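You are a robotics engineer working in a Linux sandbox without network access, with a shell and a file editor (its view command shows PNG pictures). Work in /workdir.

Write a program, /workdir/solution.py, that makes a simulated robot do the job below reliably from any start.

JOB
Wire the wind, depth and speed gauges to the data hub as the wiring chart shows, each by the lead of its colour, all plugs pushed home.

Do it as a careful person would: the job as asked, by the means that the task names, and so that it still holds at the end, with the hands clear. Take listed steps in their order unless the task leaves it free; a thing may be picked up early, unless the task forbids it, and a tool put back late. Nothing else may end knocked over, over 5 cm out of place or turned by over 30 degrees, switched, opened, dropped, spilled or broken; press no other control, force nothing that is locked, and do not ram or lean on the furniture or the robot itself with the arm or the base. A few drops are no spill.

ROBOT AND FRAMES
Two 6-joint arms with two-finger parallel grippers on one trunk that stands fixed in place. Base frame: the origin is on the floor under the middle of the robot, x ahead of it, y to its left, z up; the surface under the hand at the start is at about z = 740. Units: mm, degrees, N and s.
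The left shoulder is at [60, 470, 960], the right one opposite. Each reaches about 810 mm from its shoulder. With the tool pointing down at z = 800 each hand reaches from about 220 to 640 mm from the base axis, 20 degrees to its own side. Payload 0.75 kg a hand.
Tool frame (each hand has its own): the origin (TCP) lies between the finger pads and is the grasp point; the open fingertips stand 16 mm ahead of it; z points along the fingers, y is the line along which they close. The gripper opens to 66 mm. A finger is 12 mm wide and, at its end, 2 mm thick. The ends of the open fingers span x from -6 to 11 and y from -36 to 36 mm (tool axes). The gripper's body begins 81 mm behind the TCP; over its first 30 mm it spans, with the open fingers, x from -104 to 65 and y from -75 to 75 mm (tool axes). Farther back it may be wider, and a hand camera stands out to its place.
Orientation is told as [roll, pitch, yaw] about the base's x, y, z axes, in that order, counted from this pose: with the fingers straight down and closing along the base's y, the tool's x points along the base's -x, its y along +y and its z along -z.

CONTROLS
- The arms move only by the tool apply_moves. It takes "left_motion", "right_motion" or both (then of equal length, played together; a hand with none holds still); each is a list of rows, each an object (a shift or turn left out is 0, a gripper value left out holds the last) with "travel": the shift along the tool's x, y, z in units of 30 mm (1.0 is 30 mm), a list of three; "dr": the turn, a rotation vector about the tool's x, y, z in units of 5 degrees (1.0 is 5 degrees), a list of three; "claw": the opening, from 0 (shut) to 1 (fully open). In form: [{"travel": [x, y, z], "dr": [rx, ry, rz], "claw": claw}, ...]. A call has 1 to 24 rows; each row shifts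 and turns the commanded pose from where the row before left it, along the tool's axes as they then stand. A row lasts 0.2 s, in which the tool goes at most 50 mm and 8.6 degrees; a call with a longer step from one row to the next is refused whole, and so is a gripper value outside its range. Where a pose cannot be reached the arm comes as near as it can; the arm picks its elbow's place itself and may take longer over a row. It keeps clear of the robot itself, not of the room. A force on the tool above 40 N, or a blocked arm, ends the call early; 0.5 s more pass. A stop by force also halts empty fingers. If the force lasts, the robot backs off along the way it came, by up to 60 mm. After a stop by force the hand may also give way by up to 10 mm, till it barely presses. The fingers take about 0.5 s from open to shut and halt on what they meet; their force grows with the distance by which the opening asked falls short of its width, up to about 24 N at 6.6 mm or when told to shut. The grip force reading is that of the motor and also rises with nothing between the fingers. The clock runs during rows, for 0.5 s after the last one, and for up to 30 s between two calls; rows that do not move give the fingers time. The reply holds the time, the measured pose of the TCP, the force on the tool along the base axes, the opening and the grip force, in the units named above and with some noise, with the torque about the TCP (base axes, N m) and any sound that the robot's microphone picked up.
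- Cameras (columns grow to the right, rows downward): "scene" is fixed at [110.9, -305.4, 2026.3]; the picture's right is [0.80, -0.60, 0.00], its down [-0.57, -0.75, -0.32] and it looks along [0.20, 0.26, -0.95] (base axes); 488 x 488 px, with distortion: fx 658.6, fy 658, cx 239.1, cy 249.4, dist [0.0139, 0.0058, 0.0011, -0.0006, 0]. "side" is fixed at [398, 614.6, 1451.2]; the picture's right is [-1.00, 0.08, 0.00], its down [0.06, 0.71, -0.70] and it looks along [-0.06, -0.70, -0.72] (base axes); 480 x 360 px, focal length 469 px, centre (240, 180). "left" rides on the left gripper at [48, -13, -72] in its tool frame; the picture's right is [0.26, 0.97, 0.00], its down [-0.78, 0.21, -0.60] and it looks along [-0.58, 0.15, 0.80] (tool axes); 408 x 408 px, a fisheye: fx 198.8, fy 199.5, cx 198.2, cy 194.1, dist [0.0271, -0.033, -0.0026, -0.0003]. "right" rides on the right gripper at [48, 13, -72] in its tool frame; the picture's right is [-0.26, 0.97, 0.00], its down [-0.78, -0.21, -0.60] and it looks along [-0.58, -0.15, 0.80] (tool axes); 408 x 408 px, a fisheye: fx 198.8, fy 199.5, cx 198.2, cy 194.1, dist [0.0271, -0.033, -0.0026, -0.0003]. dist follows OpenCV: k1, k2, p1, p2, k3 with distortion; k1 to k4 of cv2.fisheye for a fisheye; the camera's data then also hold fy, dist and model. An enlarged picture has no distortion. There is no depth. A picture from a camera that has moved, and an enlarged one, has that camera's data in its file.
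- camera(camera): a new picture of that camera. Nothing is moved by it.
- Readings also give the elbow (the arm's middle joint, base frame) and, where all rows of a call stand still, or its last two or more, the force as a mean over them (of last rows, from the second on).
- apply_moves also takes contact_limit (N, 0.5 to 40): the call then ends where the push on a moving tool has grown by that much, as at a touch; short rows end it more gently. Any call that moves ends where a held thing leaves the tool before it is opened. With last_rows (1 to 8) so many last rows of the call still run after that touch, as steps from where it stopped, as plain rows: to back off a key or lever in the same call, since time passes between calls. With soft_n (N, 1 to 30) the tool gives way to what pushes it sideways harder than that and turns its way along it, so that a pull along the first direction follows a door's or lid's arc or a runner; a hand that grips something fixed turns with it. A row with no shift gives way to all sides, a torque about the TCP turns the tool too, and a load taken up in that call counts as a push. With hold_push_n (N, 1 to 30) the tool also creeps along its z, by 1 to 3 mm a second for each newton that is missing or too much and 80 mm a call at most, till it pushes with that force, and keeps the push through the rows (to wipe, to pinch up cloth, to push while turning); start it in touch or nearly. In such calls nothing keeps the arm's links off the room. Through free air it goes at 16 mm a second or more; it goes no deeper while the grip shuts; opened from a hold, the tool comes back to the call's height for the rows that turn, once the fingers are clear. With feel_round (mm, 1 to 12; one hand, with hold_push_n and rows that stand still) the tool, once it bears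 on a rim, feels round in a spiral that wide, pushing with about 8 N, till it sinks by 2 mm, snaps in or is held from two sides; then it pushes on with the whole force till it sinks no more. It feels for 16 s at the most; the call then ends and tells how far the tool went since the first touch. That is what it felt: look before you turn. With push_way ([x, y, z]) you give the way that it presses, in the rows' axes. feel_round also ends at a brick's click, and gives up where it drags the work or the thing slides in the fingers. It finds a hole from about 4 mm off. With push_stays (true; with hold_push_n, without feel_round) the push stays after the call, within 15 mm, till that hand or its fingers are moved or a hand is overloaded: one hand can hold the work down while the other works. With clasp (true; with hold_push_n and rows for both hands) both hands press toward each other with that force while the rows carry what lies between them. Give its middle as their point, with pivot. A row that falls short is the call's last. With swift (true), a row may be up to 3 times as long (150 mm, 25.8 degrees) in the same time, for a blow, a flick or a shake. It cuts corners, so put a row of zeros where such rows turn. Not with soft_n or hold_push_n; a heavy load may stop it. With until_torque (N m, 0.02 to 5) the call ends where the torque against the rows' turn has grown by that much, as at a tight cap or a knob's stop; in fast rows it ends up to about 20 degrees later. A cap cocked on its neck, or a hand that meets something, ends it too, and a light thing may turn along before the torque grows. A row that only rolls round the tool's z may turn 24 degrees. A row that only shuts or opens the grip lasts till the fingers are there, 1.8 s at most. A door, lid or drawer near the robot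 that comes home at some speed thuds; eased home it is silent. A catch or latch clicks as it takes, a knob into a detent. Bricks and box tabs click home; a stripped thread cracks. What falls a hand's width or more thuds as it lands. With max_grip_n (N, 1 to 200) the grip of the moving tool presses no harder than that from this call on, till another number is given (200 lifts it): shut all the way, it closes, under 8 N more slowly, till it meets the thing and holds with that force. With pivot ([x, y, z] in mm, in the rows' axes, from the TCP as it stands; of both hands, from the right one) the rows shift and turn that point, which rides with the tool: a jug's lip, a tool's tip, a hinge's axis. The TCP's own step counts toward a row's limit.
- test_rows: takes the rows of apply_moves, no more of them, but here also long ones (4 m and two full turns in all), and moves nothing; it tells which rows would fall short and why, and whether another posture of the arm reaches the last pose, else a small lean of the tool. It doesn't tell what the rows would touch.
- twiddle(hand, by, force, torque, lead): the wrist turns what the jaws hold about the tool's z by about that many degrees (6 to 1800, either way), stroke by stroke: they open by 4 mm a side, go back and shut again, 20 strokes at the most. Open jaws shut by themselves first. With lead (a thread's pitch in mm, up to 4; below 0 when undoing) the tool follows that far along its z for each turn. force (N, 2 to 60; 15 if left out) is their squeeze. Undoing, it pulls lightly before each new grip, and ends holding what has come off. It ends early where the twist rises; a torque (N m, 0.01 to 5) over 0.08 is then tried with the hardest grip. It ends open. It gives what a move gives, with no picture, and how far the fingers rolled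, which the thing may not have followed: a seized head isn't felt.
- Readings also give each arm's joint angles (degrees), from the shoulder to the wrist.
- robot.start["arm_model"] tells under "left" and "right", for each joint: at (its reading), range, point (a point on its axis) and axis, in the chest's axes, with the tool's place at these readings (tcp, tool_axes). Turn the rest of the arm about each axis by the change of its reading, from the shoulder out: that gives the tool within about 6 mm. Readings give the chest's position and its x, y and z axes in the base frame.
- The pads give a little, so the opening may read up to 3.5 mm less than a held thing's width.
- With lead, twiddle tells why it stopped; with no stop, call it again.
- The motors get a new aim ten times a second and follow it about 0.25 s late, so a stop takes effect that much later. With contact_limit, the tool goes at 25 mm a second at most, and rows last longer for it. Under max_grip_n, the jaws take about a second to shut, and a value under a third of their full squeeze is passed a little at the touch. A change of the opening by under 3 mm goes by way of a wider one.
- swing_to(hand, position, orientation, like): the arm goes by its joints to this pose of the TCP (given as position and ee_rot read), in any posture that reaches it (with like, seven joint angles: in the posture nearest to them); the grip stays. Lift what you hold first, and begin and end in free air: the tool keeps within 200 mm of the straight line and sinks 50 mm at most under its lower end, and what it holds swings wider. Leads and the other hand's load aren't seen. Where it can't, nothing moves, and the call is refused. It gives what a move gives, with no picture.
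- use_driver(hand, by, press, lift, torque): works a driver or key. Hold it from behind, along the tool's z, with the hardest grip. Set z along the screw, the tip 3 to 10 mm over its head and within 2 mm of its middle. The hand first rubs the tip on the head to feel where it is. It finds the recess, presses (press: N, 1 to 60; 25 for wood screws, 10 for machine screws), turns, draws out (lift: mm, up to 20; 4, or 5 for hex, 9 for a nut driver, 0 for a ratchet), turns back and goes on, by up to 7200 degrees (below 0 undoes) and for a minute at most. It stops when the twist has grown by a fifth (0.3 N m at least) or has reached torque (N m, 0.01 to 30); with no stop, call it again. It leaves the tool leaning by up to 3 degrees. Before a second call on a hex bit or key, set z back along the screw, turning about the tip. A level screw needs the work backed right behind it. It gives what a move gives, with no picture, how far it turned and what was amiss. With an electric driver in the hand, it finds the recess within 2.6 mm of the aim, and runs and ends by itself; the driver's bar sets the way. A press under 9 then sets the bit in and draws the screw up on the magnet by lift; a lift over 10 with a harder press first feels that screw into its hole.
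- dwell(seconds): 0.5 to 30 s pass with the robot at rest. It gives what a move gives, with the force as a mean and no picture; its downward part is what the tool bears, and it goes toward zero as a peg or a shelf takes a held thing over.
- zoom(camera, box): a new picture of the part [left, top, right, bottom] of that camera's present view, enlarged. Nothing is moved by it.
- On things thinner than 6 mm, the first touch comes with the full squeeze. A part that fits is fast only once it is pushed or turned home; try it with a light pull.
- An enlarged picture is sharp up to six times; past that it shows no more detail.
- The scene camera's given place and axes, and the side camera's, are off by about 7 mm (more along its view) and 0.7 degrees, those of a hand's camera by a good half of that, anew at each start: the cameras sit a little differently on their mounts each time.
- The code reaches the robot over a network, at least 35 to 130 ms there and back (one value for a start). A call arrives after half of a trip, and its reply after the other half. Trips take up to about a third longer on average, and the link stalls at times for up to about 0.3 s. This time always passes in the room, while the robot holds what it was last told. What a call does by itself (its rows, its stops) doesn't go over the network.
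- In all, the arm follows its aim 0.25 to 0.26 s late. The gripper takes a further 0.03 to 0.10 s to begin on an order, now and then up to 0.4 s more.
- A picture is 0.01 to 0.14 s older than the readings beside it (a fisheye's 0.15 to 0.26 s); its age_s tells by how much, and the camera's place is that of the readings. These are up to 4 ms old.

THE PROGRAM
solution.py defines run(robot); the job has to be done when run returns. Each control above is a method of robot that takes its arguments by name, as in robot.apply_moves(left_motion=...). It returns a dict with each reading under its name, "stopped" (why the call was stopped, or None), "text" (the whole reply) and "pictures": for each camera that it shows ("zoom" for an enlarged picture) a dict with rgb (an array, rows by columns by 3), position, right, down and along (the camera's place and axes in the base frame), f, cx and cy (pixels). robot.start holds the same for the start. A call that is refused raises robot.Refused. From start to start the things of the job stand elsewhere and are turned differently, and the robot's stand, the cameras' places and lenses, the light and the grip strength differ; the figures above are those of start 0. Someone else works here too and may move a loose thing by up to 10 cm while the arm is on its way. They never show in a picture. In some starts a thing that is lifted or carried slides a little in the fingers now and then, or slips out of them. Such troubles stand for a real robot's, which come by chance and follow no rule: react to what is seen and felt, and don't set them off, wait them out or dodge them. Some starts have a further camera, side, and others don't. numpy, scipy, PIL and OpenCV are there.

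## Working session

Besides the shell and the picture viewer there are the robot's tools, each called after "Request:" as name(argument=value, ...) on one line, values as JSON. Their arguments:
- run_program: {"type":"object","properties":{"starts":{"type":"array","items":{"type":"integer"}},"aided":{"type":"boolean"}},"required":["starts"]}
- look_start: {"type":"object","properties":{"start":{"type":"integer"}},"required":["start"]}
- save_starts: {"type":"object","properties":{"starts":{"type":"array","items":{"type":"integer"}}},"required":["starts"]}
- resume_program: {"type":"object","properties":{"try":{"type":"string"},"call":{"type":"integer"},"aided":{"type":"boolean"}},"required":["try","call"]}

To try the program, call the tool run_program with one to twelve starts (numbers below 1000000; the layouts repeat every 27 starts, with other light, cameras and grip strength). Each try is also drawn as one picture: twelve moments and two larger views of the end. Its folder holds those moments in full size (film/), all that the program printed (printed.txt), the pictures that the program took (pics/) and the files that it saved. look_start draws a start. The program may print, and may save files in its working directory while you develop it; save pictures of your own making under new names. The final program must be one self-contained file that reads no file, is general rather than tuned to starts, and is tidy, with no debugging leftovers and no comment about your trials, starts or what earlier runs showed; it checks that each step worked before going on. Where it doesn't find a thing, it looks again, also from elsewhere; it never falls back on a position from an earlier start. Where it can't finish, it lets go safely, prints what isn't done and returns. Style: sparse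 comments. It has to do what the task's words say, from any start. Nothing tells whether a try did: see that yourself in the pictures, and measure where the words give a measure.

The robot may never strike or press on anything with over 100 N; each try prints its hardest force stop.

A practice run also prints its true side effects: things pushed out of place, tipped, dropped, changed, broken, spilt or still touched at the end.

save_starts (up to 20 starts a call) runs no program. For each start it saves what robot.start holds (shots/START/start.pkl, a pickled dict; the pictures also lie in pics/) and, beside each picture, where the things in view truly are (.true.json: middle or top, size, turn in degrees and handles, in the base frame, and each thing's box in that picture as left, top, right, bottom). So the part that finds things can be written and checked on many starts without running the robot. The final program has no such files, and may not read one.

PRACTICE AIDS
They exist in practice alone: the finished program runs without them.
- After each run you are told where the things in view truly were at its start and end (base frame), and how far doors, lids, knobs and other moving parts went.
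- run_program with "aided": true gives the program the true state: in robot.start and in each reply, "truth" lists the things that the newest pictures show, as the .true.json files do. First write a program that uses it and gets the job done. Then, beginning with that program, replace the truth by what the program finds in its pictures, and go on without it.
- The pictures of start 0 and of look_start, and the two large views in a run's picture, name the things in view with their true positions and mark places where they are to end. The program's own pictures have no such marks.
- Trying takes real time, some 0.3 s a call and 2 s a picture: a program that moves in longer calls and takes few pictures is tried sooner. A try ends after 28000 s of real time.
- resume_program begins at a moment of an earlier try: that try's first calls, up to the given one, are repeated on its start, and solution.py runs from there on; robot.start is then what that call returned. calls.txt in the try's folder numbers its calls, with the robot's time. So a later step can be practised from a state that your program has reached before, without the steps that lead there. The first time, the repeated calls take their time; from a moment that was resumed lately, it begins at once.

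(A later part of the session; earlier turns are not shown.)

```bash
cd /workdir && cat dev/p1_core.py
```

```text
"""Wires the wind, depth and speed gauges to the data hub as the wiring chart shows.

Lengths are in mm and angles in degrees; a pose is a 4 x 4 matrix. The world frame is the base
frame as the scene camera sees it. Each hand ties its readings to it by looking at the sockets.
"""
import cv2
import numpy as np
from scipy.ndimage import gaussian_filter1d, map_coordinates
from scipy.spatial.transform import Rotation

TABLE_Z = 740.0
UP = np.array([0.0, 0.0, 1.0])
TOOL_DOWN = np.diag([-1.0, 1.0, -1.0])
FINGERTIP = np.array([4.0, 0.0, 15.5])
FULL_OPENING = 66.0
APPROACH_OPENING = 28.0
JOINT_PLAY = np.array([0.11, 0.72, 0.26, 0.0, 0.15, 0.0])
JOINT_GRAIN = 0.03
JOINT_STIFFNESS = np.array([36.0, 80.0, 70.0, 27.0, 40.0, 15.0])

# Panel frame: origin in the hub's middle socket, x into the socket, z up.
SOCKET_HEIGHT = 42.0
HUB_SOCKETS = (55.0, 0.0, -55.0)
GAUGE_SOCKETS = (137.5, -137.5, -237.5)
SOCKETS = HUB_SOCKETS + GAUGE_SOCKETS
RING_OUTER, RING_INNER = 9.85, 6.44
DISPLAY_MIDDLE = np.array([43.0, 0.0, 50.0])
DISPLAY_UP = np.array([0.893, 0.0, 0.450])
DISPLAY_HALF = (35.3, 27.1)

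# Plug frame: origin in the middle of the body's front face, x along the pin.
PIN_LENGTH = 10.0
PLUG_MIDDLE = np.array([-17.0, 0.0, 0.0])
PLUG_HALF = 8.0
BODY_PROFILE = ((0.0, 7.9, 4.0), (-30.4, 8.0, 4.0), (-34.8, 4.95, 3.2))
SLEEVE_PROFILE = ((-34.8, 4.2, 2.0), (-45.0, 2.95, 2.0))
PLUG_FACETS = 20


class Trouble(Exception):
    """A step didn't work and has to be tried anew."""


class Stopped(Trouble):
    """The robot ended a move early."""


# ---------------------------------------------------------------- geometry

def turn(vector):
    return Rotation.from_rotvec(vector, degrees=True).as_matrix()


def turn_vector(matrix):
    return Rotation.from_matrix(matrix).as_rotvec(degrees=True)


def pose(position=(0, 0, 0), rotation=np.eye(3)):
    result = np.eye(4)
    result[:3, :3], result[:3, 3] = rotation, position
    return result


def level_pose(position, heading):
    return pose(position, turn([0, 0, heading]))


def heading_of(frame):
    return np.degrees(np.arctan2(frame[1, 0], frame[0, 0]))


def wrap(angle):
    return (angle + 180) % 360 - 180


def inv(frame):
    return np.linalg.inv(frame)


def apply(frame, points):
    return np.asarray(points, float) @ frame[:3, :3].T + frame[:3, 3]


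def raised(frame, height):
    return pose(height * UP) @ frame


def unit(vectors):
    return vectors / (np.linalg.norm(vectors, axis=-1, keepdims=True) + 1e-12)


class View:
    """A picture with its camera."""

    def __init__(self, data, correction=np.eye(4)):
        self.rgb = np.asarray(data["rgb"])
        axes = Rotation.from_matrix(np.array([data["right"], data["down"], data["along"]], float).T)
        self.frame = correction @ pose(data["position"], axes.as_matrix())
        self.focal = np.array([data["f"], data.get("fy", data["f"])], float)
        self.centre = np.array([data["cx"], data["cy"]], float) - 0.5
        self.dist = np.array(data.get("dist", np.zeros(5)), float)
        self.fisheye = data.get("model") == "fisheye"

    @property
    def eye(self):
        return self.frame[:3, 3]

    def project(self, points):
        x, y, z = np.moveaxis((np.asarray(points, float) - self.eye) @ self.frame[:3, :3], -1, 0)
        k = self.dist
        if self.fisheye:
            radius = np.hypot(x, y) + 1e-9
            angle = np.minimum(np.arctan2(radius, z), 1.5)
            scale = angle * np.polyval([k[3], k[2], k[1], k[0], 1], angle ** 2) / radius
            u, v = x * scale, y * scale
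        else:
            x, y = x / np.maximum(z, 1e-3), y / np.maximum(z, 1e-3)
            r2 = np.minimum(x * x + y * y, 4.0)
            scale = np.polyval([k[4], k[1], k[0], 1], r2)
            u = x * scale + 2 * k[2] * x * y + k[3] * (r2 + 2 * x * x)
            v = y * scale + 2 * k[3] * x * y + k[2] * (r2 + 2 * y * y)
        return np.stack([u, v], -1) * self.focal + self.centre

    def ray(self, pixel):
        """The direction of a pixel of an enlarged picture."""
        return unit(self.frame[:3, :3] @ np.append((pixel - self.centre) / self.focal, 1))

    def inside(self, pixels, margin=1.0):
        size = np.array(self.rgb.shape[1::-1])
        return np.all((pixels >= margin) & (pixels <= size - 1 - margin), axis=-1)

    def box(self, points):
        """The square part of this picture that holds the points."""
        pixels = self.project(points)
        size = np.array(self.rgb.shape[1::-1])
        low, high = np.clip(pixels.min(0), 0, size), np.clip(pixels.max(0), 0, size)
        side = np.clip((high - low).max(), size.min() / 6, size.min())
        corner = np.clip((low + high - side) / 2, 0, size - side)
        return [int(v) for v in np.concatenate([corner, corner + side])]

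    def sample(self, points):
        """The colours seen at a grid of points, and which of the points are in the picture."""
        pixels = self.project(points)
        grid = np.clip(pixels, -9, 9999).astype(np.float32)
        return cv2.remap(self.rgb, grid, None, cv2.INTER_LINEAR), self.inside(pixels)


def plane_grid(origin, first, second, shape):
    rows, columns = np.indices(shape)
    return origin + rows[..., None] * np.asarray(first) + columns[..., None] * np.asarray(second)


def cube(middle, half):
    return np.asarray(middle) + (np.indices((2, 2, 2)).reshape(3, -1).T * 2 - 1) * half


# ---------------------------------------------------------------- fitting shapes to edges

def find_edges(signal, pixels, normals, reach, least_step):
    """The steepest rise of the signal along each normal, within reach (pixels)."""
    steps = np.linspace(-1, 1, 33)
    lines = pixels[:, None] + normals[:, None] * (reach[:, None] * steps)[..., None]
    values = map_coordinates(signal, [lines[..., 1], lines[..., 0]], order=1, mode="nearest")
    slope = gaussian_filter1d(values, 1.6, axis=1, order=1)
    best = (slope * (1 - 0.3 * steps ** 2))[:, 1:-1].argmax(1) + 1
    row = np.arange(len(pixels))
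    before, peak, after = (slope[row, best + k] for k in (-1, 0, 1))
    shift = np.clip(0.5 * (before - after) / (before - 2 * peak + after - 1e-9), -1, 1)
    rise = values[row, np.minimum(best + 8, 32)] - values[row, np.maximum(best - 8, 0)]
    good = (rise > least_step) & (best > 1) & (best < 31)
    return pixels + normals * ((best + shift - 16) / 16 * reach)[:, None], good


def fit_shape(frame, pivot, spread, pictures, outline, reaches, least_step):
    """Moves a shape until its outline lies on the pictures' edges.

    pivot is the frame in which the correction is reckoned, and spread its expected size (shifts,
    then turns). pictures holds pairs of a view and its signal. outline(view, frame) gives points
    of the shape and, in the picture, the normals toward their bright side. Returns the new frame
    and, for each picture, the points and whether they lie on an edge.
    """
    spread = np.asarray(spread, float)
    local = inv(pivot) @ frame

    def moved(x):
        return pivot @ pose(x[:3] * spread[:3], turn(x[3:] * spread[3:])) @ local

    def misses(x):
        now = moved(x)
        return np.concatenate([((view.project(apply(now, points)) - found) * normals).sum(1) / noise
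                               for view, points, normals, found, _, noise in edges])

    x = np.zeros(6)
    for reach in reaches:
        edges = []
        for view, signal in pictures:
            points, normals = outline(view, moved(x))
            places = apply(moved(x), points)
            pixels = view.project(places)
            scale = view.focal[0] / np.linalg.norm(places - view.eye, axis=1)
            found, good = find_edges(signal, pixels, normals, np.maximum(reach * scale, 2.5), least_step)
            good &= view.inside(pixels, 3)
            edges.append((view, points, normals, found, good, np.maximum(0.3 * reach * scale, 0.6)))
        usable = np.concatenate([edge[4] for edge in edges])
        for _ in range(4):
            miss = misses(x)
            slopes = np.stack([(misses(x + 1e-3 * e) - miss) / 1e-3 for e in np.eye(6)], 1)
            weighted = slopes.T * (0.5 * usable / (1 + miss ** 2) ** 2)
            x = x - np.linalg.solve(weighted @ slopes + np.eye(6), weighted @ miss + x)
    hits = usable & (np.abs(misses(x)) < 1.3)
    parts = np.split(hits, np.cumsum([len(edge[1]) for edge in edges])[:-1])
    return moved(x), [(edge[1], part) for edge, part in zip(edges, parts)]


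# ---------------------------------------------------------------- the panel

def panel_marks():
    """Points on the edges of the socket rings and the displays, with the way to the bright side."""
    angles = np.linspace(0, 2 * np.pi, 32, endpoint=False)
    radial = np.stack([0 * angles, np.cos(angles), np.sin(angles)], 1)
    left = np.array([0.0, 1.0, 0.0])
    along = np.linspace(-0.8, 0.8, 12)[:, None]
    points, ways = [], []
    for y in SOCKETS:
        points += [y * left + RING_OUTER * radial, y * left + RING_INNER * radial]
        ways += [-radial, radial]
    wide, high = DISPLAY_HALF[0] * left, DISPLAY_HALF[1] * DISPLAY_UP
    for y in GAUGE_SOCKETS:
        for out, side in ((wide, high), (-wide, high), (high, wide), (-high, wide)):
            points.append(DISPLAY_MIDDLE + y * left + out + along * side)
            ways.append(np.tile(-unit(out), (len(along), 1)))
    points, ways = np.vstack(points), np.vstack(ways)
    faces = np.where(points[:, :1] > 1, np.cross(DISPLAY_UP, left), [1.0, 0.0, 0.0])
    return points, ways, np.cross(faces, ways)


def panel_outline(view, frame):
    points, ways, tangents = panel_marks()
    pixels = view.project(apply(frame, points))
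    normals = unit(view.project(apply(frame, points + 0.1 * tangents)) - pixels)[:, ::-1] * [1, -1]
    across = view.project(apply(frame, points + 0.1 * ways)) - pixels
    return points, normals * np.sign((normals * across).sum(1))[:, None]


def paleness(rgb):
    return cv2.GaussianBlur(rgb.min(2).astype(np.float32), (0, 0), 0.6)


def ring_shares(marks):
    """For each socket, the largest share of its ring's edge that one picture confirmed."""
    return {y: max(hits[np.linalg.norm(points - [0, y, 0], axis=1) < 11].mean() for points, hits in marks)
            for y in SOCKETS}


def spot_panel(view):
    """The panel's rough pose from above: three bright displays in dark frames, in a row."""
    cell, height = 2.0, TABLE_Z + SOCKET_HEIGHT + DISPLAY_MIDDLE[2]
    template = np.zeros((43, 55), np.float32)
    template[7:-7, 6:-6] = -1
    template[9:-9, 9:-9] = 0
    template[template < 0] = -1 / (template < 0).sum()
    template[11:-11, 12:-12] = 1 / (21 * 31)
    best = (-np.inf, None)
    for heading in np.arange(-20, 21, 2.0):
        frame = level_pose([540, 0, height], heading)
        grid = apply(frame, plane_grid([-200, -560, 0], [cell, 0, 0], [0, cell, 0], (200, 560)))
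        colours, seen = view.sample(grid)
        contrast = cv2.filter2D(np.log(colours[..., 1] + 20.0), -1, template) * seen
        each = np.stack([np.roll(contrast, -round(y / cell), 1) for y in GAUGE_SOCKETS])
        score = (each.mean(0) + each.min(0)) / 2
        at = np.unravel_index(score.argmax(), score.shape)
        if score[at] > best[0]:
            best = (score[at], level_pose(grid[at], heading) @ pose(-DISPLAY_MIDDLE))
    return best[1] if best[0] > 0.4 else None


def spot_rings(view, panel):
    """Where rings show on the panel's front plane, as (y, z) in the panel's frame."""
    cell = 0.7
    grid = plane_grid([0, -320, -55], [0, 0, cell], [0, cell, 0], (158, 770))
    colours, seen = view.sample(apply(panel, grid))
    picture = np.log(paleness(colours) + 25)
    radius = np.hypot(*(np.indices((39, 39)) - 19)) * cell
    score = np.full(picture.shape, -1.0, np.float32)
    for scale in (0.82, 0.9, 1.0, 1.1, 1.2):
        ring = (radius > RING_INNER * scale) & (radius < RING_OUTER * scale)
        template = cv2.GaussianBlur(ring.astype(np.float32), (0, 0), 1.2)
        match = cv2.matchTemplate(picture, template, cv2.TM_CCOEFF_NORMED)
        score[19:-19, 19:-19] = np.maximum(score[19:-19, 19:-19], match)
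    peaks = (score == cv2.dilate(score, np.ones((21, 21)))) & (score > 0.5) & seen
    return grid[peaks][:, 1:]


def match_rings(view, panel):
    """The panel's rough pose in a hand's picture, from the spacing of the rings in it."""
    spots, sockets = spot_rings(view, panel), np.array(SOCKETS)
    eye = apply(inv(panel), view.eye)
    seen = unit(np.insert(spots, 0, 0, axis=1) - eye)
    spread = np.array([15, 15, 10, 4, 4, 4.0])
    pivot = pose(view.eye, panel[:3, :3])

    def sight_lines(x):
        places = np.outer(sockets, [0, 1, 0]) - eye
        return unit(places @ turn(x[3:] * spread[3:]).T + x[:3] * spread[:3])

    best = (np.inf, None)
    for spot in range(len(spots)):
        for socket in np.flatnonzero(np.abs(sockets - spots[spot, 0]) < 60):
            x, pairs = np.zeros(6), np.array([[socket], [spot]])
            for gate in (0.07, 0.04, 0.02, 0.012):
                for _ in range(2):
                    lines = sight_lines(x)[pairs[0]]
                    miss = (lines - seen[pairs[1]]).ravel() / 0.004
                    slopes = np.stack([(sight_lines(x + 1e-3 * e)[pairs[0]] - lines).ravel() / 4e-6
                                       for e in np.eye(6)], 1)
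                    x = x - np.linalg.solve(slopes.T @ slopes + np.eye(6), slopes.T @ miss + x)
                gaps = np.linalg.norm(sight_lines(x)[:, None] - seen, axis=2)
                near = np.flatnonzero(gaps.min(1) < gate)
                pairs = np.array([near, gaps.argmin(1)[near]])
            cost = x @ x - 10 * len(near)
            if len(near) >= 3 and cost < best[0]:
                best = (cost, pivot @ pose(x[:3] * spread[:3], turn(x[3:] * spread[3:])) @ inv(pivot) @ panel)
    return best[1]


# ---------------------------------------------------------------- plugs

def solid(profile):
    angles = np.arange(PLUG_FACETS) * 2 * np.pi / PLUG_FACETS
    circle = np.stack([np.cos(angles), np.sin(angles)], 1).round(9)
    return np.vstack([np.insert(half * np.sign(circle) * np.abs(circle) ** (2 / squareness), 0, x, axis=1)
                      for x, half, squareness in profile])


BODY, SLEEVE = solid(BODY_PROFILE), solid(SLEEVE_PROFILE)


def tint(rgb, colour):
    """How strongly each pixel shows a lead's colour."""
    red, green, blue = np.moveaxis(rgb.astype(np.float32), -1, 0)
    return {"red": red - (green + blue) / 2, "yellow": (red + green) / 2 - blue, "blue": blue - red}[colour]


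def colour_masks(rgb, white):
    """The pixels of each lead's colour, given the colour of something grey."""
    balanced = rgb.astype(np.float32) * (white.mean() / white).astype(np.float32)
    hue, saturation, value = np.moveaxis(cv2.cvtColor(balanced, cv2.COLOR_RGB2HSV), -1, 0)
    lit = value > 0.22 * white.mean()
    return {"red": lit & (saturation > 0.42) & (np.abs(wrap(hue - 355)) < 17),
            "yellow": lit & (saturation > 0.33) & (np.abs(hue - 46) < 15),
            "blue": lit & (saturation > 0.30) & (np.abs(hue - 222) < 22)}


def plug_outline(view, frame):
    """The body's outline, and the black sleeve's where the body lies behind it."""
    hulls = []
    for corners in (BODY, SLEEVE):
        pixels = view.project(apply(frame, corners)).astype(np.float32)
        order = cv2.convexHull(pixels, returnPoints=False)[:, 0]
        hulls.append((corners[order], pixels[order]))
    millimetre = view.focal[0] / np.linalg.norm(frame[:3, 3] - view.eye)
    from_behind = apply(inv(frame), view.eye)[0] < SLEEVE[0, 0]
    points, normals = [], []
    for (corners, pixels), (_, other), sign in zip(hulls, hulls[::-1], (1, -1)):
        for a, b, start, end in zip(corners, np.roll(corners, -1, 0), pixels, np.roll(pixels, -1, 0)):
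            normal = unit(end - start)[::-1] * [1, -1]
            normal *= sign * np.sign((pixels.mean(0) - start) @ normal)
            count = round(np.linalg.norm(end - start) / millimetre / 0.6)
            for t in (np.arange(count) + 0.5) / max(count, 1):
                depth = cv2.pointPolygonTest(other, tuple(map(float, start + t * (end - start))), True)
                shown = sign > 0 or (from_behind and max(a[0], b[0]) > SLEEVE[0, 0] - 1)
                if shown and -sign * depth > 0.8 * millimetre:
                    points.append(a + t * (b - a))
                    normals.append(normal)
    return np.array(points), np.array(normals)


def fit_plug(view, colour, frame, spread, reaches):
    """A plug's pose in an enlarged picture, and the share of its outline that bears it out."""
    signal = cv2.GaussianBlur(tint(view.rgb, colour), (0, 0), 0.8)
    pivot = frame @ pose([-20, 0, 0])
    frame, marks = fit_shape(frame, pivot, spread, [(view, signal)], plug_outline, reaches, 10)
    return frame, marks[0][1].mean()


class TopView:
    """A level rectangle as the views show it, seen from straight above."""
    CELL = 1.25

    def __init__(self, views, frame, half):
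        self.frame = frame
        shape = tuple(int(2 * h / self.CELL) for h in half)
        self.grid = apply(frame, plane_grid([-half[0], -half[1], 0], [self.CELL, 0, 0], [0, self.CELL, 0], shape))
        self.rgb, self.seen = np.zeros(shape + (3,), np.uint8), np.zeros(shape, bool)
        for view in views:
            colours, seen = view.sample(self.grid)
            self.rgb[seen] = colours[seen]
            self.seen |= seen
        sight = frame[:3, :3].T @ (frame[:3, 3] - views[0].eye)
        self.slant = sight[:2] / sight[2]
        brightness = self.rgb.min(2)
        counter = self.seen & (brightness >= np.percentile(brightness[self.seen], 55))
        white = np.median(self.rgb[counter], 0) * [1.0, 0.98, 1.06] + 1
        self.masks = colour_masks(self.rgb, white)
        self.dark = np.clip(2.2 - 4.0 * self.rgb.max(2) / white.mean(), 0, 1).astype(np.float32) * self.seen

    def at(self, picture, points):
        """A picture's values at points of the rectangle."""
        cells = apply(inv(self.frame), points)[:, :2] / self.CELL + np.array(picture.shape[:2]) / 2
        return picture[tuple(np.clip(cells, 0, np.array(picture.shape[:2]) - 1).astype(int).T)]

    def beneath(self, point, eye):
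        """Where a point above the rectangle shows in it."""
        return eye + (point - eye) * (self.frame[2, 3] - eye[2]) / (point[2] - eye[2])

    def stamp(self, corners, heading):
        points = (corners - PLUG_MIDDLE) @ turn([0, 0, heading]).T
        flat = (points[:, :2] - points[:, 2:] * self.slant)[:, ::-1] / self.CELL + 32
        picture = np.zeros((65, 65), np.uint8)
        cv2.fillConvexPoly(picture, cv2.convexHull((flat * 16).astype(np.int32)), 1, shift=4)
        return picture

    def plugs(self, colour):
        """Plugs of a colour as (score, pose), the best first."""
        mask = self.masks[colour].astype(np.float32)
        headings = np.arange(0, 360, 7.5)
        scores = []
        for heading in headings:
            sleeve = self.stamp(SLEEVE * [1, 0.7, 0.7], heading)
            body = self.stamp(BODY, heading)
            rim = (cv2.dilate(body, np.ones((9, 9))) - cv2.dilate(body, np.ones((3, 3)))).astype(np.float32)
            body = (body > sleeve).astype(np.float32)
            shape = cv2.filter2D(mask, -1, body / body.sum() - rim / rim.sum(), borderType=cv2.BORDER_CONSTANT)
            tail = cv2.filter2D(self.dark * (1 - mask), -1, sleeve.astype(np.float32) / sleeve.sum())
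            cable = self.stamp(cube([-51, 0, -1], [3, 1, 1]), heading).astype(np.float32)
            lead = cv2.filter2D(cv2.dilate(mask, np.ones((5, 5))), -1, cable / cable.sum())
            scores.append(shape * (0.6 + 0.25 * tail + 0.15 * lead))
        best, way = np.max(scores, 0), np.argmax(scores, 0)
        found = []
        while best.max() > 0.35 and len(found) < 8:
            at = np.unravel_index(best.argmax(), best.shape)
            plug = level_pose(self.grid[at], heading_of(self.frame) + headings[way[at]]) @ pose(-PLUG_MIDDLE)
            found.append((float(best[at]), plug))
            offset = np.abs(apply(inv(plug), self.grid) - PLUG_MIDDLE)
            best[(offset[..., 0] < 30) & (offset[..., 1] < 13)] = 0
        return found
```

```bash
cd /workdir && cat dev/p2_arm.py
```

```text
# ---------------------------------------------------------------- the arms

class Chain:
    """An arm's kinematics, in the frame of its readings."""

    def __init__(self, start, side):
        model = start["arm_model"][side]
        chest = pose(start["chest position"], np.array(start["chest axes"], float).T)
        self.joints = np.flatnonzero(np.linalg.norm(model["axis"], axis=1) > 0.5)
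        self.home = np.array(model["at"], float)[self.joints]
        self.limits = np.array(model["range"], float)[self.joints].T
        self.points = apply(chest, model["point"])[self.joints]
        self.axes = unit(np.array(model["axis"], float)[self.joints] @ chest[:3, :3].T)
        tool = Rotation.from_matrix(np.array(model["tool_axes"], float).T).as_matrix()
        self.tool = chest @ pose(model["tcp"], tool)

    def forward(self, angles):
        """The tool's pose, and how it changes with each joint."""
        link, axes, points = np.eye(4), [], []
        for rotation, axis, point in zip(turn(self.axes * (angles - self.home)[:, None]), self.axes, self.points):
            axes.append(link[:3, :3] @ axis)
            points.append(apply(link, point))
            link = link @ pose(point - rotation @ point, rotation)
        tool = link @ self.tool
        return tool, np.hstack([np.radians(np.cross(axes, tool[:3, 3] - points)), axes]).T

    def solve(self, target, angles):
        """The joint angles for a pose, next to the given ones; None if it is out of reach."""
        for _ in range(25):
            tool, slopes = self.forward(angles)
            miss = np.append(target[:3, 3] - tool[:3, 3], turn_vector(target[:3, :3] @ tool[:3, :3].T))
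            if np.abs(miss).max() < 0.01:
                return angles
            step = np.linalg.solve(slopes.T @ slopes + 1e-3 * np.eye(6), slopes.T @ miss)
            angles = np.clip(angles + step * min(1, 25 / np.abs(step).max()), *self.limits)
        return None

    def stretch(self, target):
        """How far the wrist's middle lies from the shoulder for a pose."""
        return np.linalg.norm(apply(target @ inv(self.tool), self.points[4]) - self.points[1])

    def ease(self, target):
        """By how many degrees a pose keeps clear of joint limits, a straight elbow and a straight wrist."""
        angles = self.solve(target, self.home)
        if angles is None:
            return -90.0
        room = np.minimum(angles - self.limits[0], self.limits[1] - angles).min()
        return min(room - 4, angles[2] - 38, angles[4] - 20)


def straight_path(start, targets, step):
    for end in targets:
        shift, rotation = end[:3, 3] - start[:3, 3], turn_vector(start[:3, :3].T @ end[:3, :3])
        count = int(max(np.linalg.norm(shift) / step, np.linalg.norm(rotation) / min(step, 5.0))) + 1
        for share in np.arange(1, count + 1) / count:
            yield pose(start[:3, 3] + share * shift, start[:3, :3] @ turn(share * rotation))
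        start = end


class Hand:
    """An arm with its gripper and camera, steered in the world frame."""

    def __init__(self, robot, side):
        self.robot, self.side = robot, side
        self.sign = 1 if side == "left" else -1
        self.chain = Chain(robot.start, side)
        self.reply = robot.start
        self.lens = robot.start["pictures"][side]
        self.mount = inv(self.read_pose()) @ View(self.lens).frame
        self.mount_shift = np.zeros(3)
        self.tilt, self.shift = np.eye(3), np.zeros(3)
        self.slack = np.zeros(6)
        self.ahead = np.zeros(6)

    def read(self, name):
        return self.reply[f"{self.side}_{name}"]

    def read_pose(self):
        rotation = Rotation.from_euler("xyz", self.read("ee_rot"), degrees=True).as_matrix()
        return pose(self.read("position"), rotation @ TOOL_DOWN)

    def to_world(self, reading):
        return pose(reading[:3, 3] + self.shift, self.tilt @ reading[:3, :3])

    def to_reading(self, world):
        return pose(world[:3, 3] - self.shift, self.tilt.T @ world[:3, :3])

    @property
    def pose(self):
        return self.to_world(self.read_pose())

    @property
    def width(self):
        return self.read("gripper_width")

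    def ease(self, target):
        return self.chain.ease(self.to_reading(target))

    def near(self, target, margin):
        return self.chain.stretch(self.to_reading(target)) < 590 - margin

    def correct(self, change, views=()):
        """Takes in that the hand, and the views it has just taken, truly stand changed by this."""
        reading, truly = self.read_pose(), change @ self.pose
        self.tilt, self.shift = truly[:3, :3] @ reading[:3, :3].T, truly[:3, 3] - reading[:3, 3]
        for view in views:
            view.frame = change @ view.frame

    def play(self, rows, **options):
        for first in range(0, len(rows), 24):
            self.reply = self.robot.apply_moves(**{f"{self.side}_motion": rows[first:first + 24]}, **options)
            if self.reply["stopped"]:
                self.slack, self.ahead = np.zeros(6), np.zeros(6)
                raise Stopped(f"the {self.side} hand was stopped: {self.reply['stopped']}")

    def move(self, *targets, step=24.0, opening=None, rest=0, way=None, force=0.0):
        """Takes the TCP along straight lines, adding to each joint what its friction swallows.

        way is a direction in which the hand may meet something, and force a further push in it.
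        The joints' aims then stay ahead of the hand, and the next move takes that back.
        """
        now = self.read_pose()
        angles = self.chain.solve(now, np.array(self.read("joint angles"))[self.chain.joints])
        if angles is None:
            raise Trouble(f"the {self.side} arm is at the end of its reach")
        aim = self.chain.forward(angles + self.slack + self.ahead)[0]
        slopes = self.chain.forward(angles)[1]
        ahead = np.zeros(6) if way is None else force * way @ slopes[:3] / JOINT_STIFFNESS
        places = list(straight_path(now, [self.to_reading(target) for target in targets], step))
        slack, rows = self.slack, []
        for count, place in enumerate(places, 1):
            wanted = self.chain.solve(place, angles)
            if wanted is None:
                raise Trouble(f"the way is out of the {self.side} arm's reach")
            moving = np.abs(wanted - angles) > JOINT_GRAIN
            slack = np.where(moving, np.sign(wanted - angles) * JOINT_PLAY, slack)
            angles = np.where(moving, wanted, angles)
            lead = self.ahead + (ahead - self.ahead) * count / len(places)
            for goal in straight_path(aim, [self.chain.forward(angles + slack + lead)[0]], 45.0):
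                change = inv(aim) @ goal
                rows.append({"travel": (change[:3, 3] / 30).tolist(), "dr": (turn_vector(change[:3, :3]) / 5).tolist()})
                aim = goal
        if opening is not None:
            rows[0]["claw"] = opening / FULL_OPENING
        self.slack, self.ahead = slack, ahead
        self.play(rows + [{"travel": [0, 0, 0]}] * rest)
        if way is not None:
            short = (targets[-1][:3, 3] - self.pose[:3, 3]) @ way
            self.ahead = ahead + np.linalg.solve(slopes, np.append(short * way, np.zeros(3)))

    def settle(self, target, within):
        for _ in range(4):
            if np.linalg.norm(self.pose[:3, 3] - target[:3, 3]) < within:
                break
            self.move(target, step=6.0, rest=2)

    def grip(self, opening):
        self.play([{"claw": opening / FULL_OPENING}])

    def view(self, data):
        reading = View(data).frame @ inv(self.mount)
        return View(data, self.to_world(reading) @ pose(self.mount_shift) @ inv(reading))

    def look(self):
        return self.view(self.robot.camera(camera=self.side)["pictures"][self.side])

    def zoom(self, box):
        return self.view(self.robot.zoom(camera=self.side, box=box)["pictures"]["zoom"])

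    def box(self, points):
        """The part of the camera's picture that holds the points."""
        whole = View(self.lens)
        whole.frame = self.pose @ pose(self.mount_shift) @ self.mount
        return whole.box(points)

    def find_fingertips(self, stations):
        """Finds how the camera sits on the hand, from the open fingertips: dark at every station."""
        across = np.array([0, self.width / 2, 0])
        box = self.box(apply(self.pose, cube(FINGERTIP, [10, 44, 8])))
        brightness = 0
        for station in stations:
            self.move(station, rest=2)
            view = self.zoom(box)
            brightness = np.maximum(brightness, cv2.GaussianBlur(view.rgb.max(2), (0, 0), 1.0))
        view.frame = self.mount
        pixels = np.argwhere(brightness < 0.6 * np.percentile(brightness, 70))[:, ::-1]
        rays = []
        for side in (across, -across):
            root, end = view.project(FINGERTIP + side + [[0, 0, -22] + 0.25 * side, [0, 0, 0]])
            near = pixels[np.linalg.norm(pixels - end, axis=1) < np.linalg.norm(root - end)]
            if not len(near):
                return False
            rays.append(view.ray(near[(near @ (end - root)).argmax()]))
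        depths = np.linalg.lstsq(np.stack([rays[0], -rays[1]], 1), 2 * across, rcond=None)[0]
        seen = view.eye + depths[:, None] * rays
        shift = FINGERTIP - seen.mean(0)
        if np.linalg.norm(shift) > 16 or np.abs(seen[0] - seen[1] - 2 * across).max() > 1.8:
            return False
        self.mount_shift = shift
        return True

    def sight_panel(self, panel, views, spread, reaches):
        """Corrects the hand's pose by the panel's edges in its views; tells how well each ring showed."""
        pictures = [(view, paleness(view.rgb)) for view in views]
        seen, marks = fit_shape(panel, pose(self.pose[:3, 3]), spread, pictures, panel_outline, reaches, 15)
        shares = ring_shares(marks)
        if max(shares.values()) > 0.2:
            self.correct(panel @ inv(seen), views)
        return shares
```

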